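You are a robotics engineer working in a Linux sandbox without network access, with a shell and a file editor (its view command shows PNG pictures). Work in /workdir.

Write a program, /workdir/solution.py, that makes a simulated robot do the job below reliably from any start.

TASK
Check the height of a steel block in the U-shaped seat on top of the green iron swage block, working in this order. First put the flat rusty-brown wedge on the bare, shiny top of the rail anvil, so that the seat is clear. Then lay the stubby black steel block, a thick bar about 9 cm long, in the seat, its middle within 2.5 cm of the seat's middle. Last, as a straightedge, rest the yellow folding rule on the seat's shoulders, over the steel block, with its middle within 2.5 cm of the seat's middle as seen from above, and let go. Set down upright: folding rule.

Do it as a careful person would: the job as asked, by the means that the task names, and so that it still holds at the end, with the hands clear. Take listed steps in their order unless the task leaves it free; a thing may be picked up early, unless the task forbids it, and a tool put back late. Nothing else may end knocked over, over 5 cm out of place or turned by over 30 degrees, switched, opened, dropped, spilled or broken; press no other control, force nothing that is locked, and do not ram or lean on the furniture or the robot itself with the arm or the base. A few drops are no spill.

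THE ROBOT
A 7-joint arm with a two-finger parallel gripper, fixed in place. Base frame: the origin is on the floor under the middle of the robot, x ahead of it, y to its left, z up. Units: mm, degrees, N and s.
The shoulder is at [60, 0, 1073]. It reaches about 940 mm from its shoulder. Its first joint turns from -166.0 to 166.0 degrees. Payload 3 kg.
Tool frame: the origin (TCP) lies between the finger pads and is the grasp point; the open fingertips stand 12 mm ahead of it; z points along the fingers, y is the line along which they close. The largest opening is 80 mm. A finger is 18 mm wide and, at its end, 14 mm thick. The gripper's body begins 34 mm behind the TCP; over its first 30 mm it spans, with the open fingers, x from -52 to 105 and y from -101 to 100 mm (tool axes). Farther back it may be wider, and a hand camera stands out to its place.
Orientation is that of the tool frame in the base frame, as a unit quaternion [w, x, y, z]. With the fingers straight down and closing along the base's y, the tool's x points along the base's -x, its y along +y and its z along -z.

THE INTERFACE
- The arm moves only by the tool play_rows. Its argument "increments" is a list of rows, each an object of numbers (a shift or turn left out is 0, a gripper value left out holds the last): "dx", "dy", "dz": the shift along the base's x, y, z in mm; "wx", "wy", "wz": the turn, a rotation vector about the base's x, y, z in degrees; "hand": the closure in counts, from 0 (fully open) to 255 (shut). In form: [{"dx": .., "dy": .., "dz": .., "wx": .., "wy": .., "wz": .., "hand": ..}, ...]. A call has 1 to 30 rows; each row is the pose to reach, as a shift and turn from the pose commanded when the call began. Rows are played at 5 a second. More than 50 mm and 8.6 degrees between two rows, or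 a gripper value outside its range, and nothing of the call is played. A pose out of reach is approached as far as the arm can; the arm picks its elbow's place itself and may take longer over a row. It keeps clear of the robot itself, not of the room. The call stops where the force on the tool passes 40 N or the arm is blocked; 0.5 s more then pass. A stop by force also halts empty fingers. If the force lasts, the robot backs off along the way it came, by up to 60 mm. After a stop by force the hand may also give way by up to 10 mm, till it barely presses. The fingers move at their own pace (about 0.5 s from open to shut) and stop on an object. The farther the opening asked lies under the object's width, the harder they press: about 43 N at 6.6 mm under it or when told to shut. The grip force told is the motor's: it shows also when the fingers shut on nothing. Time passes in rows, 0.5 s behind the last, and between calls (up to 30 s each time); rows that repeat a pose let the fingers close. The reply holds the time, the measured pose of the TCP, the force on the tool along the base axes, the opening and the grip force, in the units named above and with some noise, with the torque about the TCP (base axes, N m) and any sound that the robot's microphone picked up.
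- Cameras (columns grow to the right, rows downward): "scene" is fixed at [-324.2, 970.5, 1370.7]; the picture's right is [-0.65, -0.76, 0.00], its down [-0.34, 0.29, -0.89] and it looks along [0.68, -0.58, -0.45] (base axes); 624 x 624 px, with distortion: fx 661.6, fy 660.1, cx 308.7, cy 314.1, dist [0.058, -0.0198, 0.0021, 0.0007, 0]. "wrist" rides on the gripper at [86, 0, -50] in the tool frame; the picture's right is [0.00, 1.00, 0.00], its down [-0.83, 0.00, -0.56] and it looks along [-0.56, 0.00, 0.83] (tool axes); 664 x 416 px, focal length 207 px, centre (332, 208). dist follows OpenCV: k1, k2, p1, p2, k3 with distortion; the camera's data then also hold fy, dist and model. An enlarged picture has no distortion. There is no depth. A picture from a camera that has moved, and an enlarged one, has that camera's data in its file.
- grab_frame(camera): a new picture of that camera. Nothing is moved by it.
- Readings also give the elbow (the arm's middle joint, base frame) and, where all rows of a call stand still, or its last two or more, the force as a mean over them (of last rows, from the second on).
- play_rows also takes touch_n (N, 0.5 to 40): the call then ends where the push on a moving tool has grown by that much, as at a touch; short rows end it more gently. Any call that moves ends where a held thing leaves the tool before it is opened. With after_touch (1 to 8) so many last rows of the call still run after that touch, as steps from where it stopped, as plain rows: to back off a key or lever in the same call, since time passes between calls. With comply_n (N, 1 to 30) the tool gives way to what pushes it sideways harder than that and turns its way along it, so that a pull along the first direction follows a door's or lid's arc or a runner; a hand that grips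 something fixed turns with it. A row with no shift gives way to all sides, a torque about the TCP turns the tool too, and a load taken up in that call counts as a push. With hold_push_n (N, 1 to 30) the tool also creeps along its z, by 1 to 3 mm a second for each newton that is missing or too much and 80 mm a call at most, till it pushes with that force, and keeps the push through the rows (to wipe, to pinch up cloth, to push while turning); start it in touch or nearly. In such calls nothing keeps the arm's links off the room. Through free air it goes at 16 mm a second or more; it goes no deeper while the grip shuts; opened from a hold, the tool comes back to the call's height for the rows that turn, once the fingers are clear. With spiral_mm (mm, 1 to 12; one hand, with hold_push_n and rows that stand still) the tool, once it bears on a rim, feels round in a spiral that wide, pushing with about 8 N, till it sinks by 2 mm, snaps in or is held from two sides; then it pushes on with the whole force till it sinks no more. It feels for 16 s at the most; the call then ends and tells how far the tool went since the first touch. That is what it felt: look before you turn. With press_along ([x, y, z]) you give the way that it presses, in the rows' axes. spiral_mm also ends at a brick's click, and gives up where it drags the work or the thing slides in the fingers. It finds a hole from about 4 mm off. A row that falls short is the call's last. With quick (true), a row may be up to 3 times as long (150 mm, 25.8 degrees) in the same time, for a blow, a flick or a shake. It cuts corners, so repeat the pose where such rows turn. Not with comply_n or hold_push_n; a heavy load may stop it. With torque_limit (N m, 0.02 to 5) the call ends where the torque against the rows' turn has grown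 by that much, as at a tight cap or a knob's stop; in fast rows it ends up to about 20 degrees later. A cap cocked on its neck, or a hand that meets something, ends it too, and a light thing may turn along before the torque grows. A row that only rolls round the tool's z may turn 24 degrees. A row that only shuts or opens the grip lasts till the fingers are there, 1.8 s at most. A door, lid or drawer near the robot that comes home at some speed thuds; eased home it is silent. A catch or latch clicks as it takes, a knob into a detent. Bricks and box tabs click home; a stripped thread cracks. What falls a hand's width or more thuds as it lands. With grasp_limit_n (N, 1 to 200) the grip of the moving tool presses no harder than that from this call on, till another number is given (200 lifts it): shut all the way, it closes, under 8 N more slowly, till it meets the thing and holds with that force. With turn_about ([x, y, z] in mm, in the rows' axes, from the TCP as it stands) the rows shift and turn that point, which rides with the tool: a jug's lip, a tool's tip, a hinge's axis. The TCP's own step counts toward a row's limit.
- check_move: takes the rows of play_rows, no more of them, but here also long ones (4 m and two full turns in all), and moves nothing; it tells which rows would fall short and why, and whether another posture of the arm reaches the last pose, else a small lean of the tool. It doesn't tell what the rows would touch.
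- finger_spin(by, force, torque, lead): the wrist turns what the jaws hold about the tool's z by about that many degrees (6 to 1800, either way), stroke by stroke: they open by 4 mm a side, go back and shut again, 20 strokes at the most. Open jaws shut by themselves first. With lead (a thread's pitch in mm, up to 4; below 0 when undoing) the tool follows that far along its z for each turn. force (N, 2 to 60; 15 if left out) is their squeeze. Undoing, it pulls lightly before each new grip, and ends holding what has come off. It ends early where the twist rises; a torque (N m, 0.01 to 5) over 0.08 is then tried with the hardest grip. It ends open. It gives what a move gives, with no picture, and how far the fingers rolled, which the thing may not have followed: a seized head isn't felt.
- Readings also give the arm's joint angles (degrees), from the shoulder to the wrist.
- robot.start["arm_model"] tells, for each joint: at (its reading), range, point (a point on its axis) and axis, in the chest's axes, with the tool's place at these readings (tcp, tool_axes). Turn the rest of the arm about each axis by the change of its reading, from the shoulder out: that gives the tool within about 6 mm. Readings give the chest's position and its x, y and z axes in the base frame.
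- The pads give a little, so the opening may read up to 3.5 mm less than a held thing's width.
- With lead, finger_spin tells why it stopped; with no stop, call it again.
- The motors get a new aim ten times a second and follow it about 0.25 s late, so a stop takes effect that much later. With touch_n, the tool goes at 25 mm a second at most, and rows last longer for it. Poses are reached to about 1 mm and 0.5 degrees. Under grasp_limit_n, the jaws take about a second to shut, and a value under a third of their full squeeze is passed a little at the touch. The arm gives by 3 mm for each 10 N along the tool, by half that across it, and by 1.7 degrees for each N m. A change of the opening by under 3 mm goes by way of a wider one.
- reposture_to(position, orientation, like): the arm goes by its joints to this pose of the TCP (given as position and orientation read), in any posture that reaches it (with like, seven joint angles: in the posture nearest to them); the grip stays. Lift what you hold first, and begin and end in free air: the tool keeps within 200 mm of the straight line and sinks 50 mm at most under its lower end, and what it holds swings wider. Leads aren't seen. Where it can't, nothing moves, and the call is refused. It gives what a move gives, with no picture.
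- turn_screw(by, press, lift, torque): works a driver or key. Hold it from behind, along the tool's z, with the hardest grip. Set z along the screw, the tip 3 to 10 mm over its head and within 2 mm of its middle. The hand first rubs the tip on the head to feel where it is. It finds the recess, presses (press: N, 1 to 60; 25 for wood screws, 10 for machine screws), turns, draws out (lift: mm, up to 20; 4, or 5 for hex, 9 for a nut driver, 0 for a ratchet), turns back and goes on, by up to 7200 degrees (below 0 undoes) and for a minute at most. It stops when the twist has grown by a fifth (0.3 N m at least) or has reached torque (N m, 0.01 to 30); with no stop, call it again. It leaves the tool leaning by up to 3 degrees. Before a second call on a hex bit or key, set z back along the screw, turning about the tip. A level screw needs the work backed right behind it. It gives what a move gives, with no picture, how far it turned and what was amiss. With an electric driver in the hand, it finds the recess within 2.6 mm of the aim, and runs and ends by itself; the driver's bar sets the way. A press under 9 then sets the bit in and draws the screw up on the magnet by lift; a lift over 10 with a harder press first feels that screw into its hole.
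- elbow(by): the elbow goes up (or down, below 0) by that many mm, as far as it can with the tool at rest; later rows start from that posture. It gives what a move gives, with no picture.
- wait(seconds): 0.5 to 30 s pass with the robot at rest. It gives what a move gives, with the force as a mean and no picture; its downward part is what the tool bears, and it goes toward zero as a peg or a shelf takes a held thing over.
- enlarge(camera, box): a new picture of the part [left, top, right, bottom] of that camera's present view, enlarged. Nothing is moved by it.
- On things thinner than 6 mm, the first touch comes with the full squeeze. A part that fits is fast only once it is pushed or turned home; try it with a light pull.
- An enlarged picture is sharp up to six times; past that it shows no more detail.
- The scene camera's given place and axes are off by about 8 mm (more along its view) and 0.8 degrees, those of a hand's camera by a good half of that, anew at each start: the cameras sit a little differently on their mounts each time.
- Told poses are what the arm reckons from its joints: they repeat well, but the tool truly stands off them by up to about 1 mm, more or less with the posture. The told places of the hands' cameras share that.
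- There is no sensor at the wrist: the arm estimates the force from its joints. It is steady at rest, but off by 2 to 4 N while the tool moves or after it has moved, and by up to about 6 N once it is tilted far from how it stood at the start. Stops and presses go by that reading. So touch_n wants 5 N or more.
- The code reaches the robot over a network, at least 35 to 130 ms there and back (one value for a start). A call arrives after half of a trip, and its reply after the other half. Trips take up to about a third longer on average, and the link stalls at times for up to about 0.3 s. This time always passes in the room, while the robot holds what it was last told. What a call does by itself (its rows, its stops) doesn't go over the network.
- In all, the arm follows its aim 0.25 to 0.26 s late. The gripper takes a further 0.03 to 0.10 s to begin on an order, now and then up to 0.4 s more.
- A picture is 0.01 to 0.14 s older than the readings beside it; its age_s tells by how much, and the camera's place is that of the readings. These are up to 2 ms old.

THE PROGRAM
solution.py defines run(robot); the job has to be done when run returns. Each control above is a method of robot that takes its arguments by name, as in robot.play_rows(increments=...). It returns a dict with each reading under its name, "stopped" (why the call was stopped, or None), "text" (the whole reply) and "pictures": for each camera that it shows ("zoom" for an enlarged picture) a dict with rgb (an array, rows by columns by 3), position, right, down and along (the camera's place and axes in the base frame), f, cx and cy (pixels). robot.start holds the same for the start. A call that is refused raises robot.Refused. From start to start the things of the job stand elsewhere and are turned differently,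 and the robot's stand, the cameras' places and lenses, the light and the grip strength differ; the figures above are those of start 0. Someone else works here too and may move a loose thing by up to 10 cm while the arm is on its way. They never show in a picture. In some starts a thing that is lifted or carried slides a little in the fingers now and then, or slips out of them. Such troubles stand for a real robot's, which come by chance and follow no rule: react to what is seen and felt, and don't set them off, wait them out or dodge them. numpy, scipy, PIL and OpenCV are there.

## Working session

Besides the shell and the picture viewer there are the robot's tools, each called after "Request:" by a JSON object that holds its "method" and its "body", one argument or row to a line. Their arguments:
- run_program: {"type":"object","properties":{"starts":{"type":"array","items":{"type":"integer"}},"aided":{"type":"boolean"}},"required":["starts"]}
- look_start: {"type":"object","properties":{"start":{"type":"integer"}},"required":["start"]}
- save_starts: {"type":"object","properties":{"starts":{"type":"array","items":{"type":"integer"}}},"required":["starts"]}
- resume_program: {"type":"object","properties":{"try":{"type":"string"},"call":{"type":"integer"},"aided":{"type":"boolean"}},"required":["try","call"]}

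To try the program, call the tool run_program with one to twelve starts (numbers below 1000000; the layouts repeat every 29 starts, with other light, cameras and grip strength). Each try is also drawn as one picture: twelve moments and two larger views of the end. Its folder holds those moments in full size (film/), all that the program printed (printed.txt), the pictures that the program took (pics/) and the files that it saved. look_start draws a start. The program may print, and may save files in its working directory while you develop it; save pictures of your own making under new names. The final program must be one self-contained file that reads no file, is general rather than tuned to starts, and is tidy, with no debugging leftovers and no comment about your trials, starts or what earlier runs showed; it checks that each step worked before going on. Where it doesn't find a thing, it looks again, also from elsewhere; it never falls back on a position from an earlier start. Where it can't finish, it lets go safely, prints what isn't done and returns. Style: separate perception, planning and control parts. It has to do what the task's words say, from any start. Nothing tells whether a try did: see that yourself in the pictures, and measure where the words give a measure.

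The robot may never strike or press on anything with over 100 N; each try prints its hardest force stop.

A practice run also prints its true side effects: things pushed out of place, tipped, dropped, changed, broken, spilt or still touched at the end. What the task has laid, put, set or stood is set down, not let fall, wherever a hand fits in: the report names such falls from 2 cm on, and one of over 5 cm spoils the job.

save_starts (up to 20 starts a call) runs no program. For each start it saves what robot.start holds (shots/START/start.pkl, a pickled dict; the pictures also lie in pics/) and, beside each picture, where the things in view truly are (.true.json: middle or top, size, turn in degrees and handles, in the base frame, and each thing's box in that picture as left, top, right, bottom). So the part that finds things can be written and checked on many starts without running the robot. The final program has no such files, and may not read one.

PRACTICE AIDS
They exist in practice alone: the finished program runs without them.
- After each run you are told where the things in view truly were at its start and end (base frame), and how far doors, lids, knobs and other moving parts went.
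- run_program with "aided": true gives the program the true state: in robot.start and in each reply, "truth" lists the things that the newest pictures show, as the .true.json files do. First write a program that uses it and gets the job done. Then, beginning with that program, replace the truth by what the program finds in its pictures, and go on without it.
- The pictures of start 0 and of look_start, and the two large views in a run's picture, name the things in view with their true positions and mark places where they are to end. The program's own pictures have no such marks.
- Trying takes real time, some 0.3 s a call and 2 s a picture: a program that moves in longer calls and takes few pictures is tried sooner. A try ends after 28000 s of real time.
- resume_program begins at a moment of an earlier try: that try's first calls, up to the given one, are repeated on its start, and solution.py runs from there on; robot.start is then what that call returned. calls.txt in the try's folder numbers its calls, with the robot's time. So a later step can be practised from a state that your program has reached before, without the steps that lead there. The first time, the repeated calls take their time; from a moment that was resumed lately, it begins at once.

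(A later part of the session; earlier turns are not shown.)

```bash
cd /workdir/dev; cat p1c_block.py p1d_thing.py
```

```text
def colour_cast(views):
    """The tint that light and camera give to the mostly grey room."""
    colours = np.concatenate([view.image.reshape(-1, 3) for view in views]) + 10
    return np.median(colours / colours.mean(1, keepdims=True), axis=0)


def hues(colours):
    """Red against green and green against blue, whatever the brightness."""
    red, green, blue = np.moveaxis(np.log(colours + 6), -1, 0)
    return red - green, green - blue


def ramp(values, zero, one):
    return np.clip((values - zero) / (one - zero), 0, 1)


def greenness(colours):
    red, yellow = hues(colours)
    return ramp(red, -0.14, -0.3) * ramp(yellow, 0, 0.08)


def rustiness(colours):
    red, yellow = hues(colours)
    return ramp(red, 0.1, 0.18) * ramp(yellow, 0.3, 0.18)


def blackness(colours):
    red, yellow = hues(colours)
    return ramp(red + yellow, 0.1, 0) * ramp(red, -0.2, -0.1) * ramp(colours.mean(-1), 220, 110)


def yellowness(colours):
    red, yellow = hues(colours)
    return ramp(yellow, 0.2, 0.4) * ramp(red, 0.25, 0.15)


def coloured_places(views, shade, shoulder, radius):
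    """Places within reach that show a colour from several sides, the likeliest first."""
    steps = np.arange(-960, 961, 20.0)
    offsets = np.stack(np.meshgrid(steps, steps, np.arange(-440, 101, 20.0)), -1)
    cells = shoulder + offsets
    logs, seen = np.zeros((2, *cells.shape[:3]))
    for view in views:
        sums = cv2.integral(shade(view.image).astype(np.float32))
        pixels, depth = view.project(cells), view.eye.to_inner(cells)[..., 2]
        size = np.array(view.image.shape[1::-1])
        half = view.focal * radius / np.maximum(depth, 100)[..., None]
        (left, top), (right, bottom) = (
            np.moveaxis(np.clip(pixels + side * half, 0, size).astype(int), -1, 0)
            for side in (-1, 1))
        total = sums[bottom, right] - sums[top, right] - sums[bottom, left] + sums[top, left]
        share = np.abs(total) / np.maximum(1, (right - left) * (bottom - top))
        inside = (depth > 100) & (pixels > 0).all(-1) & (pixels < size).all(-1)
        logs += inside * np.log(np.sqrt(share) + 0.03)
        seen += inside
    votes = np.exp(logs / np.maximum(seen, 1)) * np.sqrt(seen) * (seen >= 2)
    distance = np.linalg.norm(offsets[..., :2], axis=-1)
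    peaks = (votes == ndimage.maximum_filter(votes, 13)) & (votes > 0.15)
    peaks &= (distance > 250) & (distance < 940)
    peaks[..., [0, -1]] = False
    return list(cells[peaks][np.argsort(-votes[peaks])])


class Block:
    """The swage block. Its pose is the seat's lowest middle, x toward the rail's bare end."""

    SECTION = np.array([
        (-155, -140), (-155, -109), (-112, -107), (-92, -100), (-80, -82), (-62, -35), (-48, 18),
        (-42, 26), (-35, 29), (-29, 26), (-22, 13), (-13, 3), (-2, -1), (10, 3), (18, 11),
        (22, 26), (29, 31), (38, 28), (44, 18), (48, -95), (56, -101), (113, -104), (113, -140)])
    WIDTH = 53
    SHOULDERS, FEET, SOLE = 30, -105, -140
    BOLT_HOLES = np.array([(-118, 3, -108), (77, 3, -103)])
    MARGIN = 250

    def __init__(self, pose):
        self.pose = pose

    @staticmethod
    @cache
    def section_distances():
        inside = cv2.fillPoly(np.zeros((2 * Block.MARGIN,) * 2, np.uint8),
                              [Block.SECTION[:, ::-1] + Block.MARGIN], 1)
        return ndimage.distance_transform_edt(1 - inside) - ndimage.distance_transform_edt(inside)

    def gaps(self, points):
        """How far points lie outside the block's section, and how far off its middle plane."""
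        x, y, z = np.moveaxis(self.pose.to_inner(points), -1, 0)
        return ndimage.map_coordinates(self.section_distances(), np.array([x, z]) + self.MARGIN,
                                       order=1, mode="nearest") + 0.5, np.abs(y)

    def distance(self, points):
        outside, aside = self.gaps(points)
        aside = aside - self.WIDTH / 2
        return (np.hypot(np.maximum(outside, 0), np.maximum(aside, 0))
                + np.minimum(np.maximum(outside, aside), 0))

    def support(self, points, tolerance):
        """For each point, how well it lies on the block's upper side."""
        outside, aside = self.gaps(points)
        return np.exp(-0.5 * (outside / tolerance) ** 2 - (aside / (26 + tolerance)) ** 4)


def find_block(views, place):
    """The block near a place, or None."""
    points = surface_points(views, place, 440, 1.5, place[2] + np.arange(-140, 230, 1.5))
    if len(points) < 1000:
        return None
    points = points[::3]
    crowd = cKDTree(points).query_ball_point(points, 25, return_length=True)
    if crowd.max() < 120:
        return None
    crest = points[crowd >= 120, 2].max()
    top = np.median(points[(crowd >= 120) & (points[:, 2] > crest - 50)], axis=0)

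    def block_at(values):
        return Block(Pose(values[:3], level_axes(heading(values[3]))))

    def misfit(values, tolerance):
        return -block_at(values).support(points, tolerance).sum()

    guesses = [np.r_[top[:2], top[2] - 26, yaw] for yaw in range(0, 360, 8)]
    fits = []
    for values in sorted(guesses, key=lambda values: misfit(values, 8))[:8]:
        for tolerance in (5, 2):
            simplex = values + np.vstack([np.zeros(4), np.eye(4) * tolerance])
            values = minimize(misfit, values, (tolerance,), "Nelder-Mead",
                              options={"initial_simplex": simplex, "xatol": 0.1, "fatol": 0.5}).x
        fits.append(values)
    block = block_at(min(fits, key=lambda values: misfit(values, 2)))
    along = block.pose.to_inner(points)[block.support(points, 2) > 0.4, 0]
    parts = np.histogram(along, [-155, -60, -10, 45, 113])[0]
    if parts[1:3].min() < 20 or parts[[0, 3]].sum() < 80:
        return None
    return block


def dark_spot(views, point, diameter):
    """The middle of a dark disc within 12 mm of a point and at its height, or None."""
    grid = Grid(Pose(point, np.eye(3)), (24 + 2 * diameter,) * 2, 0.5)
    radii = np.hypot(*(np.indices((int(4 * diameter) | 1,) * 2) - 2 * diameter)) * grid.cell
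    disc, ring = radii < diameter / 2 - 0.5, np.abs(radii - diameter / 2 - 2) < 1.5
    kernel = (ring / ring.sum() - disc / disc.sum()).astype(np.float32)
    contrasts = [cv2.matchTemplate(np.nan_to_num(view.top_view(grid, point[2]).mean(2)) ** 0.5,
                                   kernel, cv2.TM_CCORR) for view in views]
    contrast = np.sort(contrasts, axis=0)[-2:].mean(0)
    row, column = np.unravel_index(contrast.argmax(), contrast.shape)
    if contrast.max() < 3:
        return None
    return grid.points(column + len(kernel) // 2, row + len(kernel) // 2, point[2])


def aligned_on_holes(block, views):
    """The block, set exactly by the bolt holes in its feet, or None if they don't show."""
    holes = [dark_spot(views, hole, 12) for hole in block.pose.to_outer(Block.BOLT_HOLES)]
    if any(hole is None for hole in holes):
        return None
    span = np.linalg.norm(holes[1] - holes[0]) - np.linalg.norm(np.diff(Block.BOLT_HOLES, axis=0))
    axes = level_axes(holes[1] - holes[0])
    position = np.mean(holes, axis=0) - axes @ Block.BOLT_HOLES.mean(0)
    return Block(Pose(position, axes)) if abs(span) < 4 else None


def bare_rail_middle(views, block):
    """The middle of the rail's top beyond the block's foot, or None if there is no room."""
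    expected = block.pose.to_outer([215, 0, Block.SOLE])
    points = surface_points(views, expected, 280, 1.5, expected[2] + np.arange(-30, 30, 1.0))
    x, y, z = block.pose.to_inner(points).T
    on_top = (x > 118) & (np.abs(y) < 25) & (np.abs(z - Block.SOLE) < 6)
    if on_top.sum() < 200:
        return None
    near, far = np.percentile(x[on_top], (1, 99))
    middle = block.pose.to_outer([(near + far) / 2, 0, np.median(z[on_top])])
    return middle if far - near > 130 else None


class Thing:
    """A long, convex thing: x runs along it and z points up when it is upright."""

    def __init__(self, name, size, shade, corners=None):
        self.name, self.size, self.shade = name, np.array(size, float), shade
        self.round = corners is not None
        self.corners = corners if self.round else np.array([*product((-0.5, 0.5), repeat=3)]) * size
        hull = ConvexHull(self.corners)
        self.faces = hull.equations
        points, tangents, between = [], [], []
        for face, (triangle, neighbours) in enumerate(zip(hull.simplices, hull.neighbors)):
            for opposite, neighbour in enumerate(neighbours):
                if face < neighbour and self.faces[face, :3] @ self.faces[neighbour, :3] < 0.999:
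                    start, end = self.corners[np.delete(triangle, opposite)]
                    spacing = self.size[0] / 24 if abs(end - start)[0] > 30 else 2.5
                    count = max(1, round(np.linalg.norm(end - start) / spacing))
                    points += [start + (end - start) * (i + 0.5) / count for i in range(count)]
                    tangents += [unit(end - start)] * count
                    between += [(face, neighbour)] * count
        self.points, self.tangents, self.between = map(np.array, (points, tangents, between))

    def edges_seen(self, eye):
        """Which of the points on its edges show as a line from a place in its own axes."""
        facing = (self.faces[:, :3] @ eye + self.faces[:, 3] > 0)[self.between]
        return facing.sum(1) == 1 if self.round else facing.any(1)

    def height(self, pose):
        return np.ptp(self.corners @ pose.axes[2])


def barrel(rings):
    """The corners of a round bar, from the radius at some places along it."""
    return np.array([x * X + radius * np.roll(heading(angle), 1)
                     for x, radius in rings for angle in range(0, 360, 30)])


WEDGE = Thing("wedge", (100, 18, 6), rustiness)
BAR = Thing("steel block", (92, 26, 26), blackness,
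            barrel([(-46, 10.5), (-39, 12.8), (39, 12.8), (46, 10.5)]))
RULE = Thing("folding rule", (235, 16.5, 34), yellowness)


def likely_poses(views, thing, target, radius, levels, count=6):
    """Poses in which the thing's outline and colour, lying on one of the levels, match best."""
    cell = max(1.0, radius / 130)
    grid = Grid(Pose(target, np.eye(3)), (2 * radius + thing.size[0],) * 2, cell)
    images = [view.softened(target, cell) for view in views]
    found = []
    for level, roll in product(levels, (0, 90) if thing is RULE else (0,)):
        width, height = thing.size[[2, 1]] if roll else thing.size[1:]
        plans = [view.top_view(grid, level + height * (0.5 if thing.round else 1), image)
                 for view, image in zip(views, images)]
        features = np.mean([plan_features(plan, thing.shade) for plan in plans], axis=0)
        for yaw in np.arange(0, 180, 500 / thing.size[0]):
            for score, column, row in rectangles(features, yaw, thing.size[0] / cell, width / cell):
                axes = level_axes(heading(yaw)) @ turn(X * roll)
                found.append((score, Pose(grid.points(column, row, level + height / 2), axes)))
    poses = []
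    for _, pose in sorted(found, key=lambda item: -item[0]):
        if len(poses) < count and all(np.linalg.norm(pose.position - other.position) > 8
                                      for other in poses):
            poses.append(pose)
    return poses


def plan_features(plan, shade):
    """For each cell the strength of an edge, as a vector at twice its angle, and the colour."""
    dx, dy = (cv2.Sobel(np.sqrt(plan), -1, *order, scale=1 / 4) for order in ((1, 0), (0, 1)))
    scale = (dx ** 2 + dy ** 2).sum(2) + 1
    return np.nan_to_num(np.dstack([(dx ** 2 - dy ** 2).sum(2) / scale,
                                    2 * (dx * dy).sum(2) / scale, shade(plan)]))


def rectangles(features, yaw, length, width):
    """Score, column and row of the two best places for a rectangle that is turned by yaw."""
    size = features.shape[:2]
    rotation = cv2.getRotationMatrix2D((size[0] // 2, size[0] // 2), yaw, 1)
    turned = cv2.warpAffine(features, rotation, size)
    across = turned[..., :2] @ heading(2 * yaw)[:2].astype(np.float32)

    def pair(values, box, axis, apart):
        mean = cv2.blur(values, tuple(max(1, int(side)) | 1 for side in box))
        return [np.roll(mean, round(side * apart / 2), axis) for side in (-1, 1)]

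    sides = pair(cv2.dilate(np.maximum(-across, 0), np.ones((3, 1))), (length, 1), 0, width)
    ends = pair(cv2.dilate(np.maximum(across, 0), np.ones((1, 3))), (1, width * 0.7), 1, length)
    colour = np.ascontiguousarray(turned[..., 2])
    inside = np.minimum(*pair(colour, (length * 0.45, width * 0.6), 1, length / 2))
    beyond = np.maximum(*pair(colour, (length * 0.1, width * 0.6), 1, length * 1.2))
    score = (inside * (1 - 0.6 * beyond) * np.sqrt(np.abs(sides[0] * sides[1]))
             * np.sqrt(np.abs((ends[0] + 0.1) * (ends[1] + 0.1))))
    for _ in range(2):
        _, best, _, place = cv2.minMaxLoc(score)
        cv2.circle(score, place, int(width), 0, -1)
        yield best, *(cv2.invertAffineTransform(rotation) @ (*place, 1))


def edge_evidence(view, thing, pose, spread):
    """Looks across the thing's edges, as a view would see them, for steps of colour.

    Gives the edge points in view, their normals as pixels for a mm, the distances that were
    tried along these, and how clear a step lies at each."""
    seen = thing.edges_seen(pose.to_inner(view.eye.position))
    points = pose.to_outer(thing.points)
    pixels = view.project(points)
    seen &= (pixels > 3).all(1) & (pixels < np.array(view.image.shape[1::-1]) - 4).all(1)
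    tangents = unit(view.project(points + thing.tangents @ pose.axes.T) - pixels + 1e-9)[seen]
    points, pixels = points[seen], pixels[seen]
    normals = tangents[:, ::-1] * [1, -1]
    normals *= np.sign((normals * (pixels - view.project(pose.position))).sum(1, keepdims=True))
    scale = view.focal / view.eye.to_inner(points)[:, 2:]
    distances = np.linspace(-3, 3, 25) * spread
    if not seen.any():
        return seen, normals, distances, np.zeros((0, len(distances)))
    reach = np.maximum(1.2, scale * spread / 4)

    def colours(shift):
        places = pixels[:, None] + (scale * distances + shift)[..., None] * normals[:, None]
        return np.mean([view.sample(places + slide * (reach * tangents)[:, None])
                        for slide in (-1.5, -0.5, 0.5, 1.5)], axis=0)

    step = np.nan_to_num(((colours(reach) ** 0.5 - colours(-reach) ** 0.5) ** 2).sum(2))
    crest = step >= ndimage.maximum_filter1d(step, 5, axis=1)
    crest[:, [0, -1]] = False
    own = np.nan_to_num(thing.shade(colours(-reach - scale * thing.size[1] / 5)))
    return seen, normals * scale, distances, crest * step / (step + 0.6) * (0.35 + 0.65 * own)


def fit_outline(views, thing, pose, freedom, spreads=(4, 3, 2, 1.5, 1, 0.7, 0.7)):
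    """Moves a pose until the thing's edges lie on those in the views.

    The freedom tells how far it may be off: along and about the thing's own axes."""
    total = np.zeros(6)
    nudges = [Pose(step[:3], turn(step[3:])) for step in np.eye(6) * 0.1]
    for spread in np.repeat(spreads, 2):
        rows, wanted = [np.diag(1 / np.array(freedom, float))], [-total / freedom]
        for view in views:
            seen, normals, distances, clarity = edge_evidence(view, thing, pose, spread)
            weights = clarity * np.exp(-0.5 * (distances / spread) ** 2)
            offsets = weights @ distances / (weights.sum(1) + 1e-6)
            trust = 0.4 / spread * np.sqrt(weights.sum(1) / (weights.sum(1) + 0.3))
            pixels = view.project(pose.to_outer(thing.points[seen]))
            moves = [view.project((pose @ nudge).to_outer(thing.points[seen])) - pixels
                     for nudge in nudges]
            slopes = 10 * (np.array(moves) * normals).sum(2) / (normals ** 2).sum(1)
            rows.append(slopes.T * trust[:, None])
            wanted.append(offsets * trust)
        step = np.linalg.lstsq(np.vstack(rows), np.concatenate(wanted), rcond=None)[0]
        pose, total = pose @ Pose(step[:3], turn(step[3:])), total + step
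    return pose


def agreement(views, thing, pose):
    """From 0 to 1, how well the views show the thing's sides, ends and colour in that pose."""
    along = np.arange(-thing.size[0] / 2 - 11, thing.size[0] / 2 + 12, 2.0)
    beyond = np.abs(along) - thing.size[0] / 2
    sideways = unit(np.cross(UP, pose.axes[:, 0]))
    middle = pose.position + along[:, None] * pose.axes[:, 0]
    strip = middle[:, None] + np.linspace(-5, 5, 7)[:, None] * sideways
    colour, sides, ends = [], ([], []), ([], [])
    for view in views:
        colours = view.sample(view.project(strip))
        profile = np.sqrt(colours).mean(1)
        inner = (beyond < -4) & np.isfinite(profile[:, 0])
        if inner.sum() < 10:
            continue
        colour.append(thing.shade(colours[inner]).mean())
        roughness = np.median(((profile[inner][2:] - profile[inner][:-2]) ** 2).sum(1))
        spread = max(0.7, 0.8 * view.eye.to_inner(pose.position)[2] / view.focal)
        seen, _, distances, clarity = edge_evidence(view, thing, pose, spread)
        clear = (clarity * np.exp(-0.5 * (distances / spread / 1.3) ** 2)).max(1)
        points, at_end = thing.points[seen], np.abs(thing.tangents[seen, 0]) < 0.5
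        for sign, side, end in zip((-1, 1), sides, ends):
            side.extend(clear[~at_end & (sign * points @ (sideways @ pose.axes) > 0)])
            within, without = (profile[(sign * along > 0) & (np.abs(beyond - offset) < 5)].mean(0)
                               for offset in (-8, 8))
            contrast = ((within - without) ** 2).sum()
            if np.isfinite(contrast):
                distinct = contrast / (contrast + 4 * roughness + 0.1)
                end.extend(clear[at_end & (sign * points[:, 0] > 0)] * distinct)
    outline = [np.mean(part) if part else 0.2 for part in sides + ends]
    return np.mean(colour) ** 0.5 * np.prod(outline) ** 0.25 if colour else 0.0


def locate(views, thing, guesses):
    """The pose near one of the guesses that the views agree with best, and that agreement."""
    level = [fit_outline(views, thing, guess, (15, 15, 10, 0.1, 0.1, 10)) for guess in guesses]
    level += [fit_outline(views, thing, pose @ Pose(side * 4 * Y, np.eye(3)),
                          (15, 15, 10, 0.1, 0.1, 10), (2, 1.5, 1, 0.7))
              for pose in level[:2] for side in (-1, 1)]
    freedom = (15, 15, 10, 0.1 if thing.round else 15, 15, 15)
    tilted = [fit_outline(views, thing, guess, freedom) for guess in guesses]
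    scores = [agreement(views, thing, pose) for pose in level]
    scores += [agreement(views, thing, pose) - 0.06 for pose in tilted]
    return (level + tilted)[int(np.argmax(scores))], max(scores)


def pose_in_hand(view, thing, tool, held):
    """How the thing lies in the tool's axes after sliding or swivelling, or None if unclear."""
    poses = [fit_outline([view], thing, tool @ Pose(np.zeros(3), turn(Y * swivel)) @ held,
                         (10, 0.5, 4, 0.3, 15, 1.5)) for swivel in (0, -12, 12, -24, 24)]
    scores = [agreement([view], thing, pose) for pose in poses]
    return tool.inverse() @ poses[int(np.argmax(scores))] if max(scores) > 0.45 else None


def bench_height(points, highest):
    """The height of the largest level surface under a limit, or None."""
    heights, counts = np.unique(points[points[:, 2] < highest, 2], return_counts=True)
    if not len(counts) or counts.max() < 1000:
        return None
    return points[np.abs(points[:, 2] - heights[counts.argmax()]) < 4, 2].mean()
```

```bash
cd /workdir/dev; cat p2a_kin.py p2b_plan.py p2c_work.py
```

```text
# ------------------------------------------------------------------------------------------
# Planning
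# ------------------------------------------------------------------------------------------

class Kinematics:
    """The arm as a chain of joints, wrapped in balls. All methods work on many postures."""

    # Along the forearm back from the wrist, to its side, and radius.
    FOREARM = [(330, 0, 60), (270, 0, 60), (220, 0, 58), (180, 45, 48), (140, 75, 36),
               (100, 85, 34), (55, 88, 38), (0, 82, 52), (0, 30, 55), (0, -10, 52)]
    # In the tool's axes, and radius: wrist, gripper body and camera.
    HAND = ([(0, 0, -back, 50) for back in (235, 200, 165, 135)]
            + [(0, side, -68, 34) for side in (-70, -35, 0, 35, 70)]
            + [(84, 0, -60, 26), (-24, 0, -62, 28)])
    LEAST_BEND = 38

    def __init__(self, start):
        model = start["arm_model"]
        chest = Pose(np.array(start["chest position"]), np.array(start["chest axes"]).T)
        self.rest = np.array(model["at"])
        self.limits = np.array(model["range"])
        self.points = chest.to_outer(model["point"])
        self.axes = unit(np.array(model["axis"]) @ chest.axes.T)
        tool_axes = Rotation.from_matrix(np.array(model["tool_axes"]).T).as_matrix()
        self.tool = chest @ Pose(np.array(model["tcp"]), tool_axes)
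        self.shoulder = self.points[1]

    def chain(self, joints):
        """Each joint's point and axis, and the tool's position and axes."""
        rotation = np.tile(np.eye(3), (len(joints), 1, 1))
        shift = np.zeros((len(joints), 3))
        points, axes = [], []
        for point, axis, angle in zip(self.points, self.axes, (joints - self.rest).T):
            points.append(rotation @ point + shift)
            axes.append(rotation @ axis)
            rotation = rotation @ turn(angle[:, None] * axis)
            shift = points[-1] - rotation @ point
        return (np.stack(points, 1), np.stack(axes, 1),
                rotation @ self.tool.position + shift, rotation @ self.tool.axes)

    def solve(self, joints, positions, tool_axes, steps=20, keep_swivel=False):
        """Postures near the given ones that reach the poses, and whether they do."""
        joints = np.array(joints, float)
        for _ in range(steps):
            points, axes, tcp, tool = self.chain(joints)
            twist = Rotation.from_matrix(tool_axes @ tool.transpose(0, 2, 1)).as_rotvec()
            error = np.hstack([(positions - tcp) / 300, twist])
            jacobian = np.concatenate([np.cross(axes, tcp[:, None] - points) / 300, axes], 2)
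            if keep_swivel:
                jacobian[:, 2] = 0
            normal = jacobian.transpose(0, 2, 1) @ jacobian + 1e-3 * np.eye(6)
            change = (jacobian @ np.linalg.solve(normal, error[..., None]))[..., 0]
            change /= np.maximum(1, np.abs(change).max(1, keepdims=True) / 0.4)
            joints += np.degrees(change)
            joints[:, 3] = np.maximum(joints[:, 3], self.LEAST_BEND)
        return joints, np.abs(error).max(1) < 0.004

    def reach(self, poses, swivels):
        """For each pose one posture for each swivel of the upper arm, and whether it is valid."""
        positions = np.repeat([pose.position for pose in poses], len(swivels), 0)
        tool_axes = np.repeat([pose.axes for pose in poses], len(swivels), 0)
        swivel = np.tile(swivels, len(poses))
        azimuth = bearing(positions - self.shoulder)
        guess = np.tile([0.0, 30, 0, 80, 0, 70, 0], (len(swivel), 1))
        guess[:, 0] = azimuth - 0.6 * swivel
        guess[:, 2] = swivel
        guess[:, 6] = azimuth - bearing(-tool_axes[:, :, 0])
        joints, reached = self.solve(guess, positions, tool_axes, keep_swivel=True)
        middle = self.limits[6].mean()
        joints[:, 6] = (joints[:, 6] - middle + 180) % 360 - 180 + middle
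        return joints, reached & (self.spare_angle(joints) > 6)

    def spare_angle(self, joints):
        return np.minimum(joints - self.limits[:, 0], self.limits[:, 1] - joints).min(1)

    def clearance(self, joints, obstacles):
        """The least distance of arm and hand, without the fingers, from the obstacles."""
        points, axes, tcp, tool = self.chain(joints)
        balls = [(points[:, 3] + side * axes[:, 3], 62) for side in (-45, 0, 45)]
        balls += [(points[:, 5] - back * axes[:, 4] + side * axes[:, 5], radius)
                  for back, side, radius in self.FOREARM]
        balls += [(tcp + tool @ np.array(ball[:3], float), ball[3]) for ball in self.HAND]
        centres = np.stack([centre for centre, _ in balls], 1)
        radii = np.array([radius for _, radius in balls])
        gaps = [(obstacle.distance(centres) - radii).min(1) for obstacle in obstacles]
        return np.min(gaps + [np.full(len(joints), 1000.0)], 0)


def straight(start, end, pace):
    """Poses along a straight line, at most a pace and 7 degrees apart."""
    step = start.step_to(end)
    count = int(max(np.linalg.norm(step[:3]) / pace, np.linalg.norm(step[3:]) / 7)) + 1
    return [start.stepped(step * (index + 1) / count) for index in range(count)]


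class Planner:
    """Chooses poses and postures. The hand travels at a height that clears the workplace."""

    SWIVELS = np.arange(-60, 61, 15.0)

    def __init__(self, start, mount):
        self.kinematics = Kinematics(start)
        self.mount = mount
        self.travel_height = start["position"][2]
        self.solids, self.clutter = [], []

    def strain(self, postures):
        """What speaks against postures: little room, a stretched arm, a joint near its end."""
        room = self.kinematics.clearance(postures, self.solids + self.clutter)
        return (np.abs(postures[:, 2]) / 60 + np.maximum(0, 60 - room) / 15
                + np.maximum(0, 52 - postures[:, 3]) / 10
                + np.maximum(0, 25 - self.kinematics.spare_angle(postures)) / 10
                + np.where(room > 3, 0, np.inf))

    def ranked(self, poses, costs, joints):
        """Cost, index and posture of each way to reach one of the poses, the best first."""
        if not poses:
            return []
        postures, valid = self.kinematics.reach(poses, self.SWIVELS)
        totals = (np.repeat(costs, len(self.SWIVELS)) + self.strain(postures)
                  + np.abs(postures - joints).max(1) / 300)
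        return [(totals[way], way // len(self.SWIVELS), postures[way])
                for way in np.argsort(totals) if valid[way] and np.isfinite(totals[way])]

    def track(self, joints, path):
        """The postures that the arm takes along a path, or None where it can't follow."""
        postures = [joints]
        for pose in path:
            posture, reached = self.kinematics.solve(postures[-1][None], pose.position,
                                                     pose.axes, steps=4)
            if not reached[0] or self.kinematics.spare_angle(posture)[0] < 3:
                return None
            postures.append(posture[0])
        return np.array(postures)

    def gate(self, pose, posture, height):
        """The pose and posture at a height from which to come down to a pose, or None."""
        if pose.position[2] > height - 5:
            return pose, posture
        inward = unit((self.kinematics.shoulder - pose.position) * [1, 1, 0])
        for pull in (0, 25, 50, 75, 100, 150, 200):
            gate = pose.shifted(UP * (height - pose.position[2]) + inward * pull)
            postures = self.track(posture, straight(pose, gate, 50))
            if postures is not None and postures[-1, 3] > min(46, posture[3] - 1):
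                return gate, postures[-1]
        return None

    def viewpoints(self, target, joints, leans=(0, 12, 24, 34), unlike=()):
        """Poses at the travel height with the target in plain view, and their postures."""
        poses, costs = [], []
        for yaw, lean, slant in product(range(0, 360, 20), leans, (0, 10, 20, 30)):
            if 18 <= lean + slant <= 45:
                axes = downward_axes(heading(yaw)) @ turn(Y * lean)
                camera = axes @ self.mount.position
                distance = self.travel_height + camera[2] - target[2]
                eye = target + distance * (UP + heading(yaw) * np.tan(np.radians(slant)))
                poses.append(Pose(eye - camera, axes))
                turns = [np.linalg.norm(pose.step_to(poses[-1])[3:]) for pose in unlike]
                costs.append(slant / 8 + abs(34 - lean - slant) / 25
                             + sum(max(0, 100 - angle) / 15 for angle in turns))
        return [(poses[index], posture) for _, index, posture in self.ranked(poses, costs, joints)]

    def lookouts(self, azimuth, joints):
        """A pose at the travel height that overlooks one side of the robot, in its postures."""
        place = self.kinematics.shoulder * [1, 1, 0] + heading(azimuth) * 430
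        pose = Pose(place + UP * self.travel_height, downward_axes(-heading(azimuth)) @ turn(Y * 8))
        return [(pose, posture) for _, _, posture in self.ranked([pose], [0], joints)]

    def stations(self, first):
        """Places on one level to search from, within reach, the nearest to the first one first."""
        places = [first + 320 * np.array([x, y, 0]) for x, y in product(range(-2, 3), repeat=2)]
        near = [place for place in places
                if 250 < np.linalg.norm((place - self.kinematics.shoulder)[:2]) < 950]
        return sorted(near, key=lambda place: np.linalg.norm(place - first))[:8]

    def halfway(self, joints, posture):
        """A pose and posture between two postures, not under the travel height."""
        middle = (joints + posture)[None] / 2
        position, axes = (part[0] for part in self.kinematics.chain(middle)[2:])
        position[2] = max(position[2], self.travel_height)
        return Pose(position, axes), self.kinematics.solve(middle, position, axes)[0][0]

    def finger_room(self, grip, tool):
        points = tool.to_outer(grip.finger_points())
        return min(solid.distance(points).min() for solid in self.solids)

    def placings(self, grip, goals, joints):
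        """Cost, tool pose and posture of the ways to hold a thing at a goal, the best first."""
        tools, costs = [], []
        for cost, goal in goals:
            tool = goal @ grip.held.inverse()
            room = self.finger_room(grip, tool)
            if room > 1:
                tools.append(tool)
                costs.append(cost + max(0, 4 - room) / 2)
        return [(cost, tools[index], posture)
                for cost, index, posture in self.ranked(tools, costs, joints)]

    def pickings(self, thing, pose, goals, joints, failed):
        """Grip and posture of the ways to take a thing so that it can be laid, the best first."""
        options = []
        for choices in grips(thing, pose):
            for cost, grip in choices:
                tool = pose @ grip.held.inverse()
                if self.finger_room(grip, tool) > 0.5:
                    cost += sum(3 for other in failed if np.abs(tool.step_to(other)).max() < 12)
                    options.append((cost, grip, tool))
                    break
        ways = {}
        for cost, index, posture in self.ranked([tool for _, _, tool in options],
                                                [cost for cost, _, _ in options], joints):
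            if index not in ways and len(ways) < 16:
                grip = options[index][1]
                placings = self.placings(grip, goals, posture)
                if placings:
                    ways[index] = cost + placings[0][0], grip, posture
        return [way[1:] for way in sorted(ways.values(), key=lambda way: way[0])]

    def carrying(self, start, joints, placings, height):
        """The best of the placings to which a level line at a height and a way down lead.

        Gives the line's end and the tool pose, or None."""
        ways, tried = [], []
        for cost, tool, posture in placings:
            if any(tool is other for other in tried) or len(ways) == 4:
                continue
            tried.append(tool)
            gate = self.gate(tool, posture, height)
            path = gate and straight(start, gate[0], 40) + straight(gate[0], tool, 40)
            postures = path and self.track(joints, path)
            if postures is not None:
                cost += self.strain(postures).max() + np.linalg.norm(start.step_to(tool)[3:]) / 90
                ways.append((cost, gate[0], tool))
        cost, *way = min(ways + [(np.inf,)], key=lambda way: way[0])
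        return way if np.isfinite(cost) else None


class Clutter:
    """Tall things on the bench, as columns under the surface points that were seen of them."""

    def __init__(self, points, bench):
        crowd = cKDTree(points).query_ball_point(points, 15, return_length=True)
        tops = np.unique((points[crowd >= 20] / 10).round(), axis=0) * 10
        columns = [(x, y, z) for x, y, top in tops for z in np.arange(top, bench, -20)]
        self.tree = cKDTree(np.reshape(columns, (-1, 3)))

    def distance(self, points):
        return self.tree.query(points, distance_upper_bound=160)[0]


class Workplace:
    """The block, the rail anvil under it and the bench: where things may lie and belong."""

    RAIL_ENDS, RAIL_WIDTH = (-180, 316), 58
    SHOULDERS_MIDDLE = -3

    def __init__(self, block):
        self.block = block
        self.seat = block.pose.position
        self.top = self.seat[2] + Block.SHOULDERS
        self.bench = None
        self.anvil = None

    def solids(self):
        (back, front), base = self.RAIL_ENDS, self.bench - self.seat[2]

        def box(width, top):
            middle = np.array([(back + front) / 2, 0, (base + top) / 2])
            return Box(self.block.pose @ Pose(middle, np.eye(3)), (front - back, width, top - base))

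        bench = Box(Pose(self.seat + UP * (base - 50), np.eye(3)), (4000, 4000, 100))
        return [self.block, box(self.RAIL_WIDTH, Block.SOLE), box(240, base + 9), bench]

    def levels(self):
        return [self.bench, *(self.seat[2] + np.array([Block.SOLE, Block.FEET, 0, Block.SHOULDERS]))]

    def settled(self, thing, pose):
        """The pose set exactly on the bench, if it lies there."""
        gap = pose.position[2] - thing.height(pose) / 2 - self.bench
        return pose.shifted(-UP * gap) if gap < 5 else pose

    def ground_under(self, point):
        """Where something that falls from a point would land."""
        way = point - np.arange(0, 600, 5.0)[:, None] * UP
        return way[np.argmax(np.min([solid.distance(way) for solid in self.solids()], axis=0) < 10)]

    def clutter(self, points):
        apart = np.min([solid.distance(points) for solid in self.solids()], axis=0)
        return Clutter(points[apart > 48], self.bench)

    def goal(self, thing):
        """Where a thing is to lie."""
        half = thing.size[2] / 2
        if thing is WEDGE:
            return Pose(self.anvil + UP * half, self.block.pose.axes)
        if thing is BAR:
            return self.block.pose @ Pose(UP * half, level_axes(Y))
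        middle = np.array([self.SHOULDERS_MIDDLE, 0, Block.SHOULDERS + half])
        return self.block.pose @ Pose(middle, np.eye(3))

    def goals(self, thing):
        """Cost and pose of the ways to lay a thing: either way round, shifted along itself."""
        shifts = {WEDGE: (0,), BAR: (-15, -12, 12, 15), RULE: (0, -7, 7, -12, 12)}[thing]
        lifts = (0, 5, 10) if thing is WEDGE else (0,)
        return [((abs(shift) + lift) / 6,
                 self.goal(thing) @ Pose(X * shift + UP * lift, turn(UP * yaw)))
                for shift, lift, yaw in product(shifts, lifts, (0, 180))]

    def is_in_place(self, thing, pose):
        goal = self.goal(thing)
        along, aside, above = goal.to_inner(pose.position)
        near = abs(along) < 35 and abs(aside) < 15 if thing is WEDGE else np.hypot(along, aside) < 19
        return (near and abs(above) < 8 and abs(pose.axes[:, 0] @ goal.axes[:, 0]) > 0.94
                and (thing.round or abs(pose.axes[2, 2]) > 0.94))


@dataclass
class Grip:
    """A way to hold a thing: how it lies in the tool's axes and how wide it is there."""
    held: Pose
    width: float
    opening: float

    def finger_points(self):
        """Points on the fingers, shut and open, in the tool's axes."""
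        spans = np.linspace(self.width / 2, self.opening / 2 + 14, 4)
        return np.array([*product((-9, 0, 9), np.r_[-spans, spans], (12, 0, -12, -24))])


def grips(thing, pose):
    """The ways to take a thing from above: for each its depths and openings, the best first."""
    lying = max((pose.axes @ turn(X * roll) for roll in (0, 90, 180, 270)),
                key=lambda axes: axes[2, 2])
    width = thing.size[1] if abs(lying[:, 1] @ pose.axes[:, 1]) > 0.5 else thing.size[2]
    if thing is WEDGE:
        offsets, rises, plays = (0, -4, 4, -15, 15, -28, 28, -38, 38), (3, 5, 7, 9, 10.5), (14, 8)
    elif thing is BAR:
        offsets, rises, plays = (28, -28), (1, 3, 6), (22, 12)
    elif width == thing.size[1]:
        offsets, rises, plays = (0, -25, 25, -50, 50), (4,), (26, 14)
    else:
        offsets, rises, plays = (56, -56), (5, 7, 9), (18, 12)
    for way, offset, lean in product((1, -1), offsets, (0, -10, 10, 20, 30)):
        axes = lying * [way, -way, -1] @ turn(Y * lean)
        choices = []
        for rise, play in product(rises, plays):
            tool = Pose(pose.position + lying @ [-way * offset, 0, rise], axes)
            cost = (abs(offset) / 35 + (offset < 0) / 5 + abs(lean) / 15
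                    + (rise - rises[0]) / 3 + (plays[0] - play) / 10)
            choices.append((cost, Grip(tool.inverse() @ pose, width, width + play)))
        yield sorted(choices, key=lambda choice: choice[0])
```

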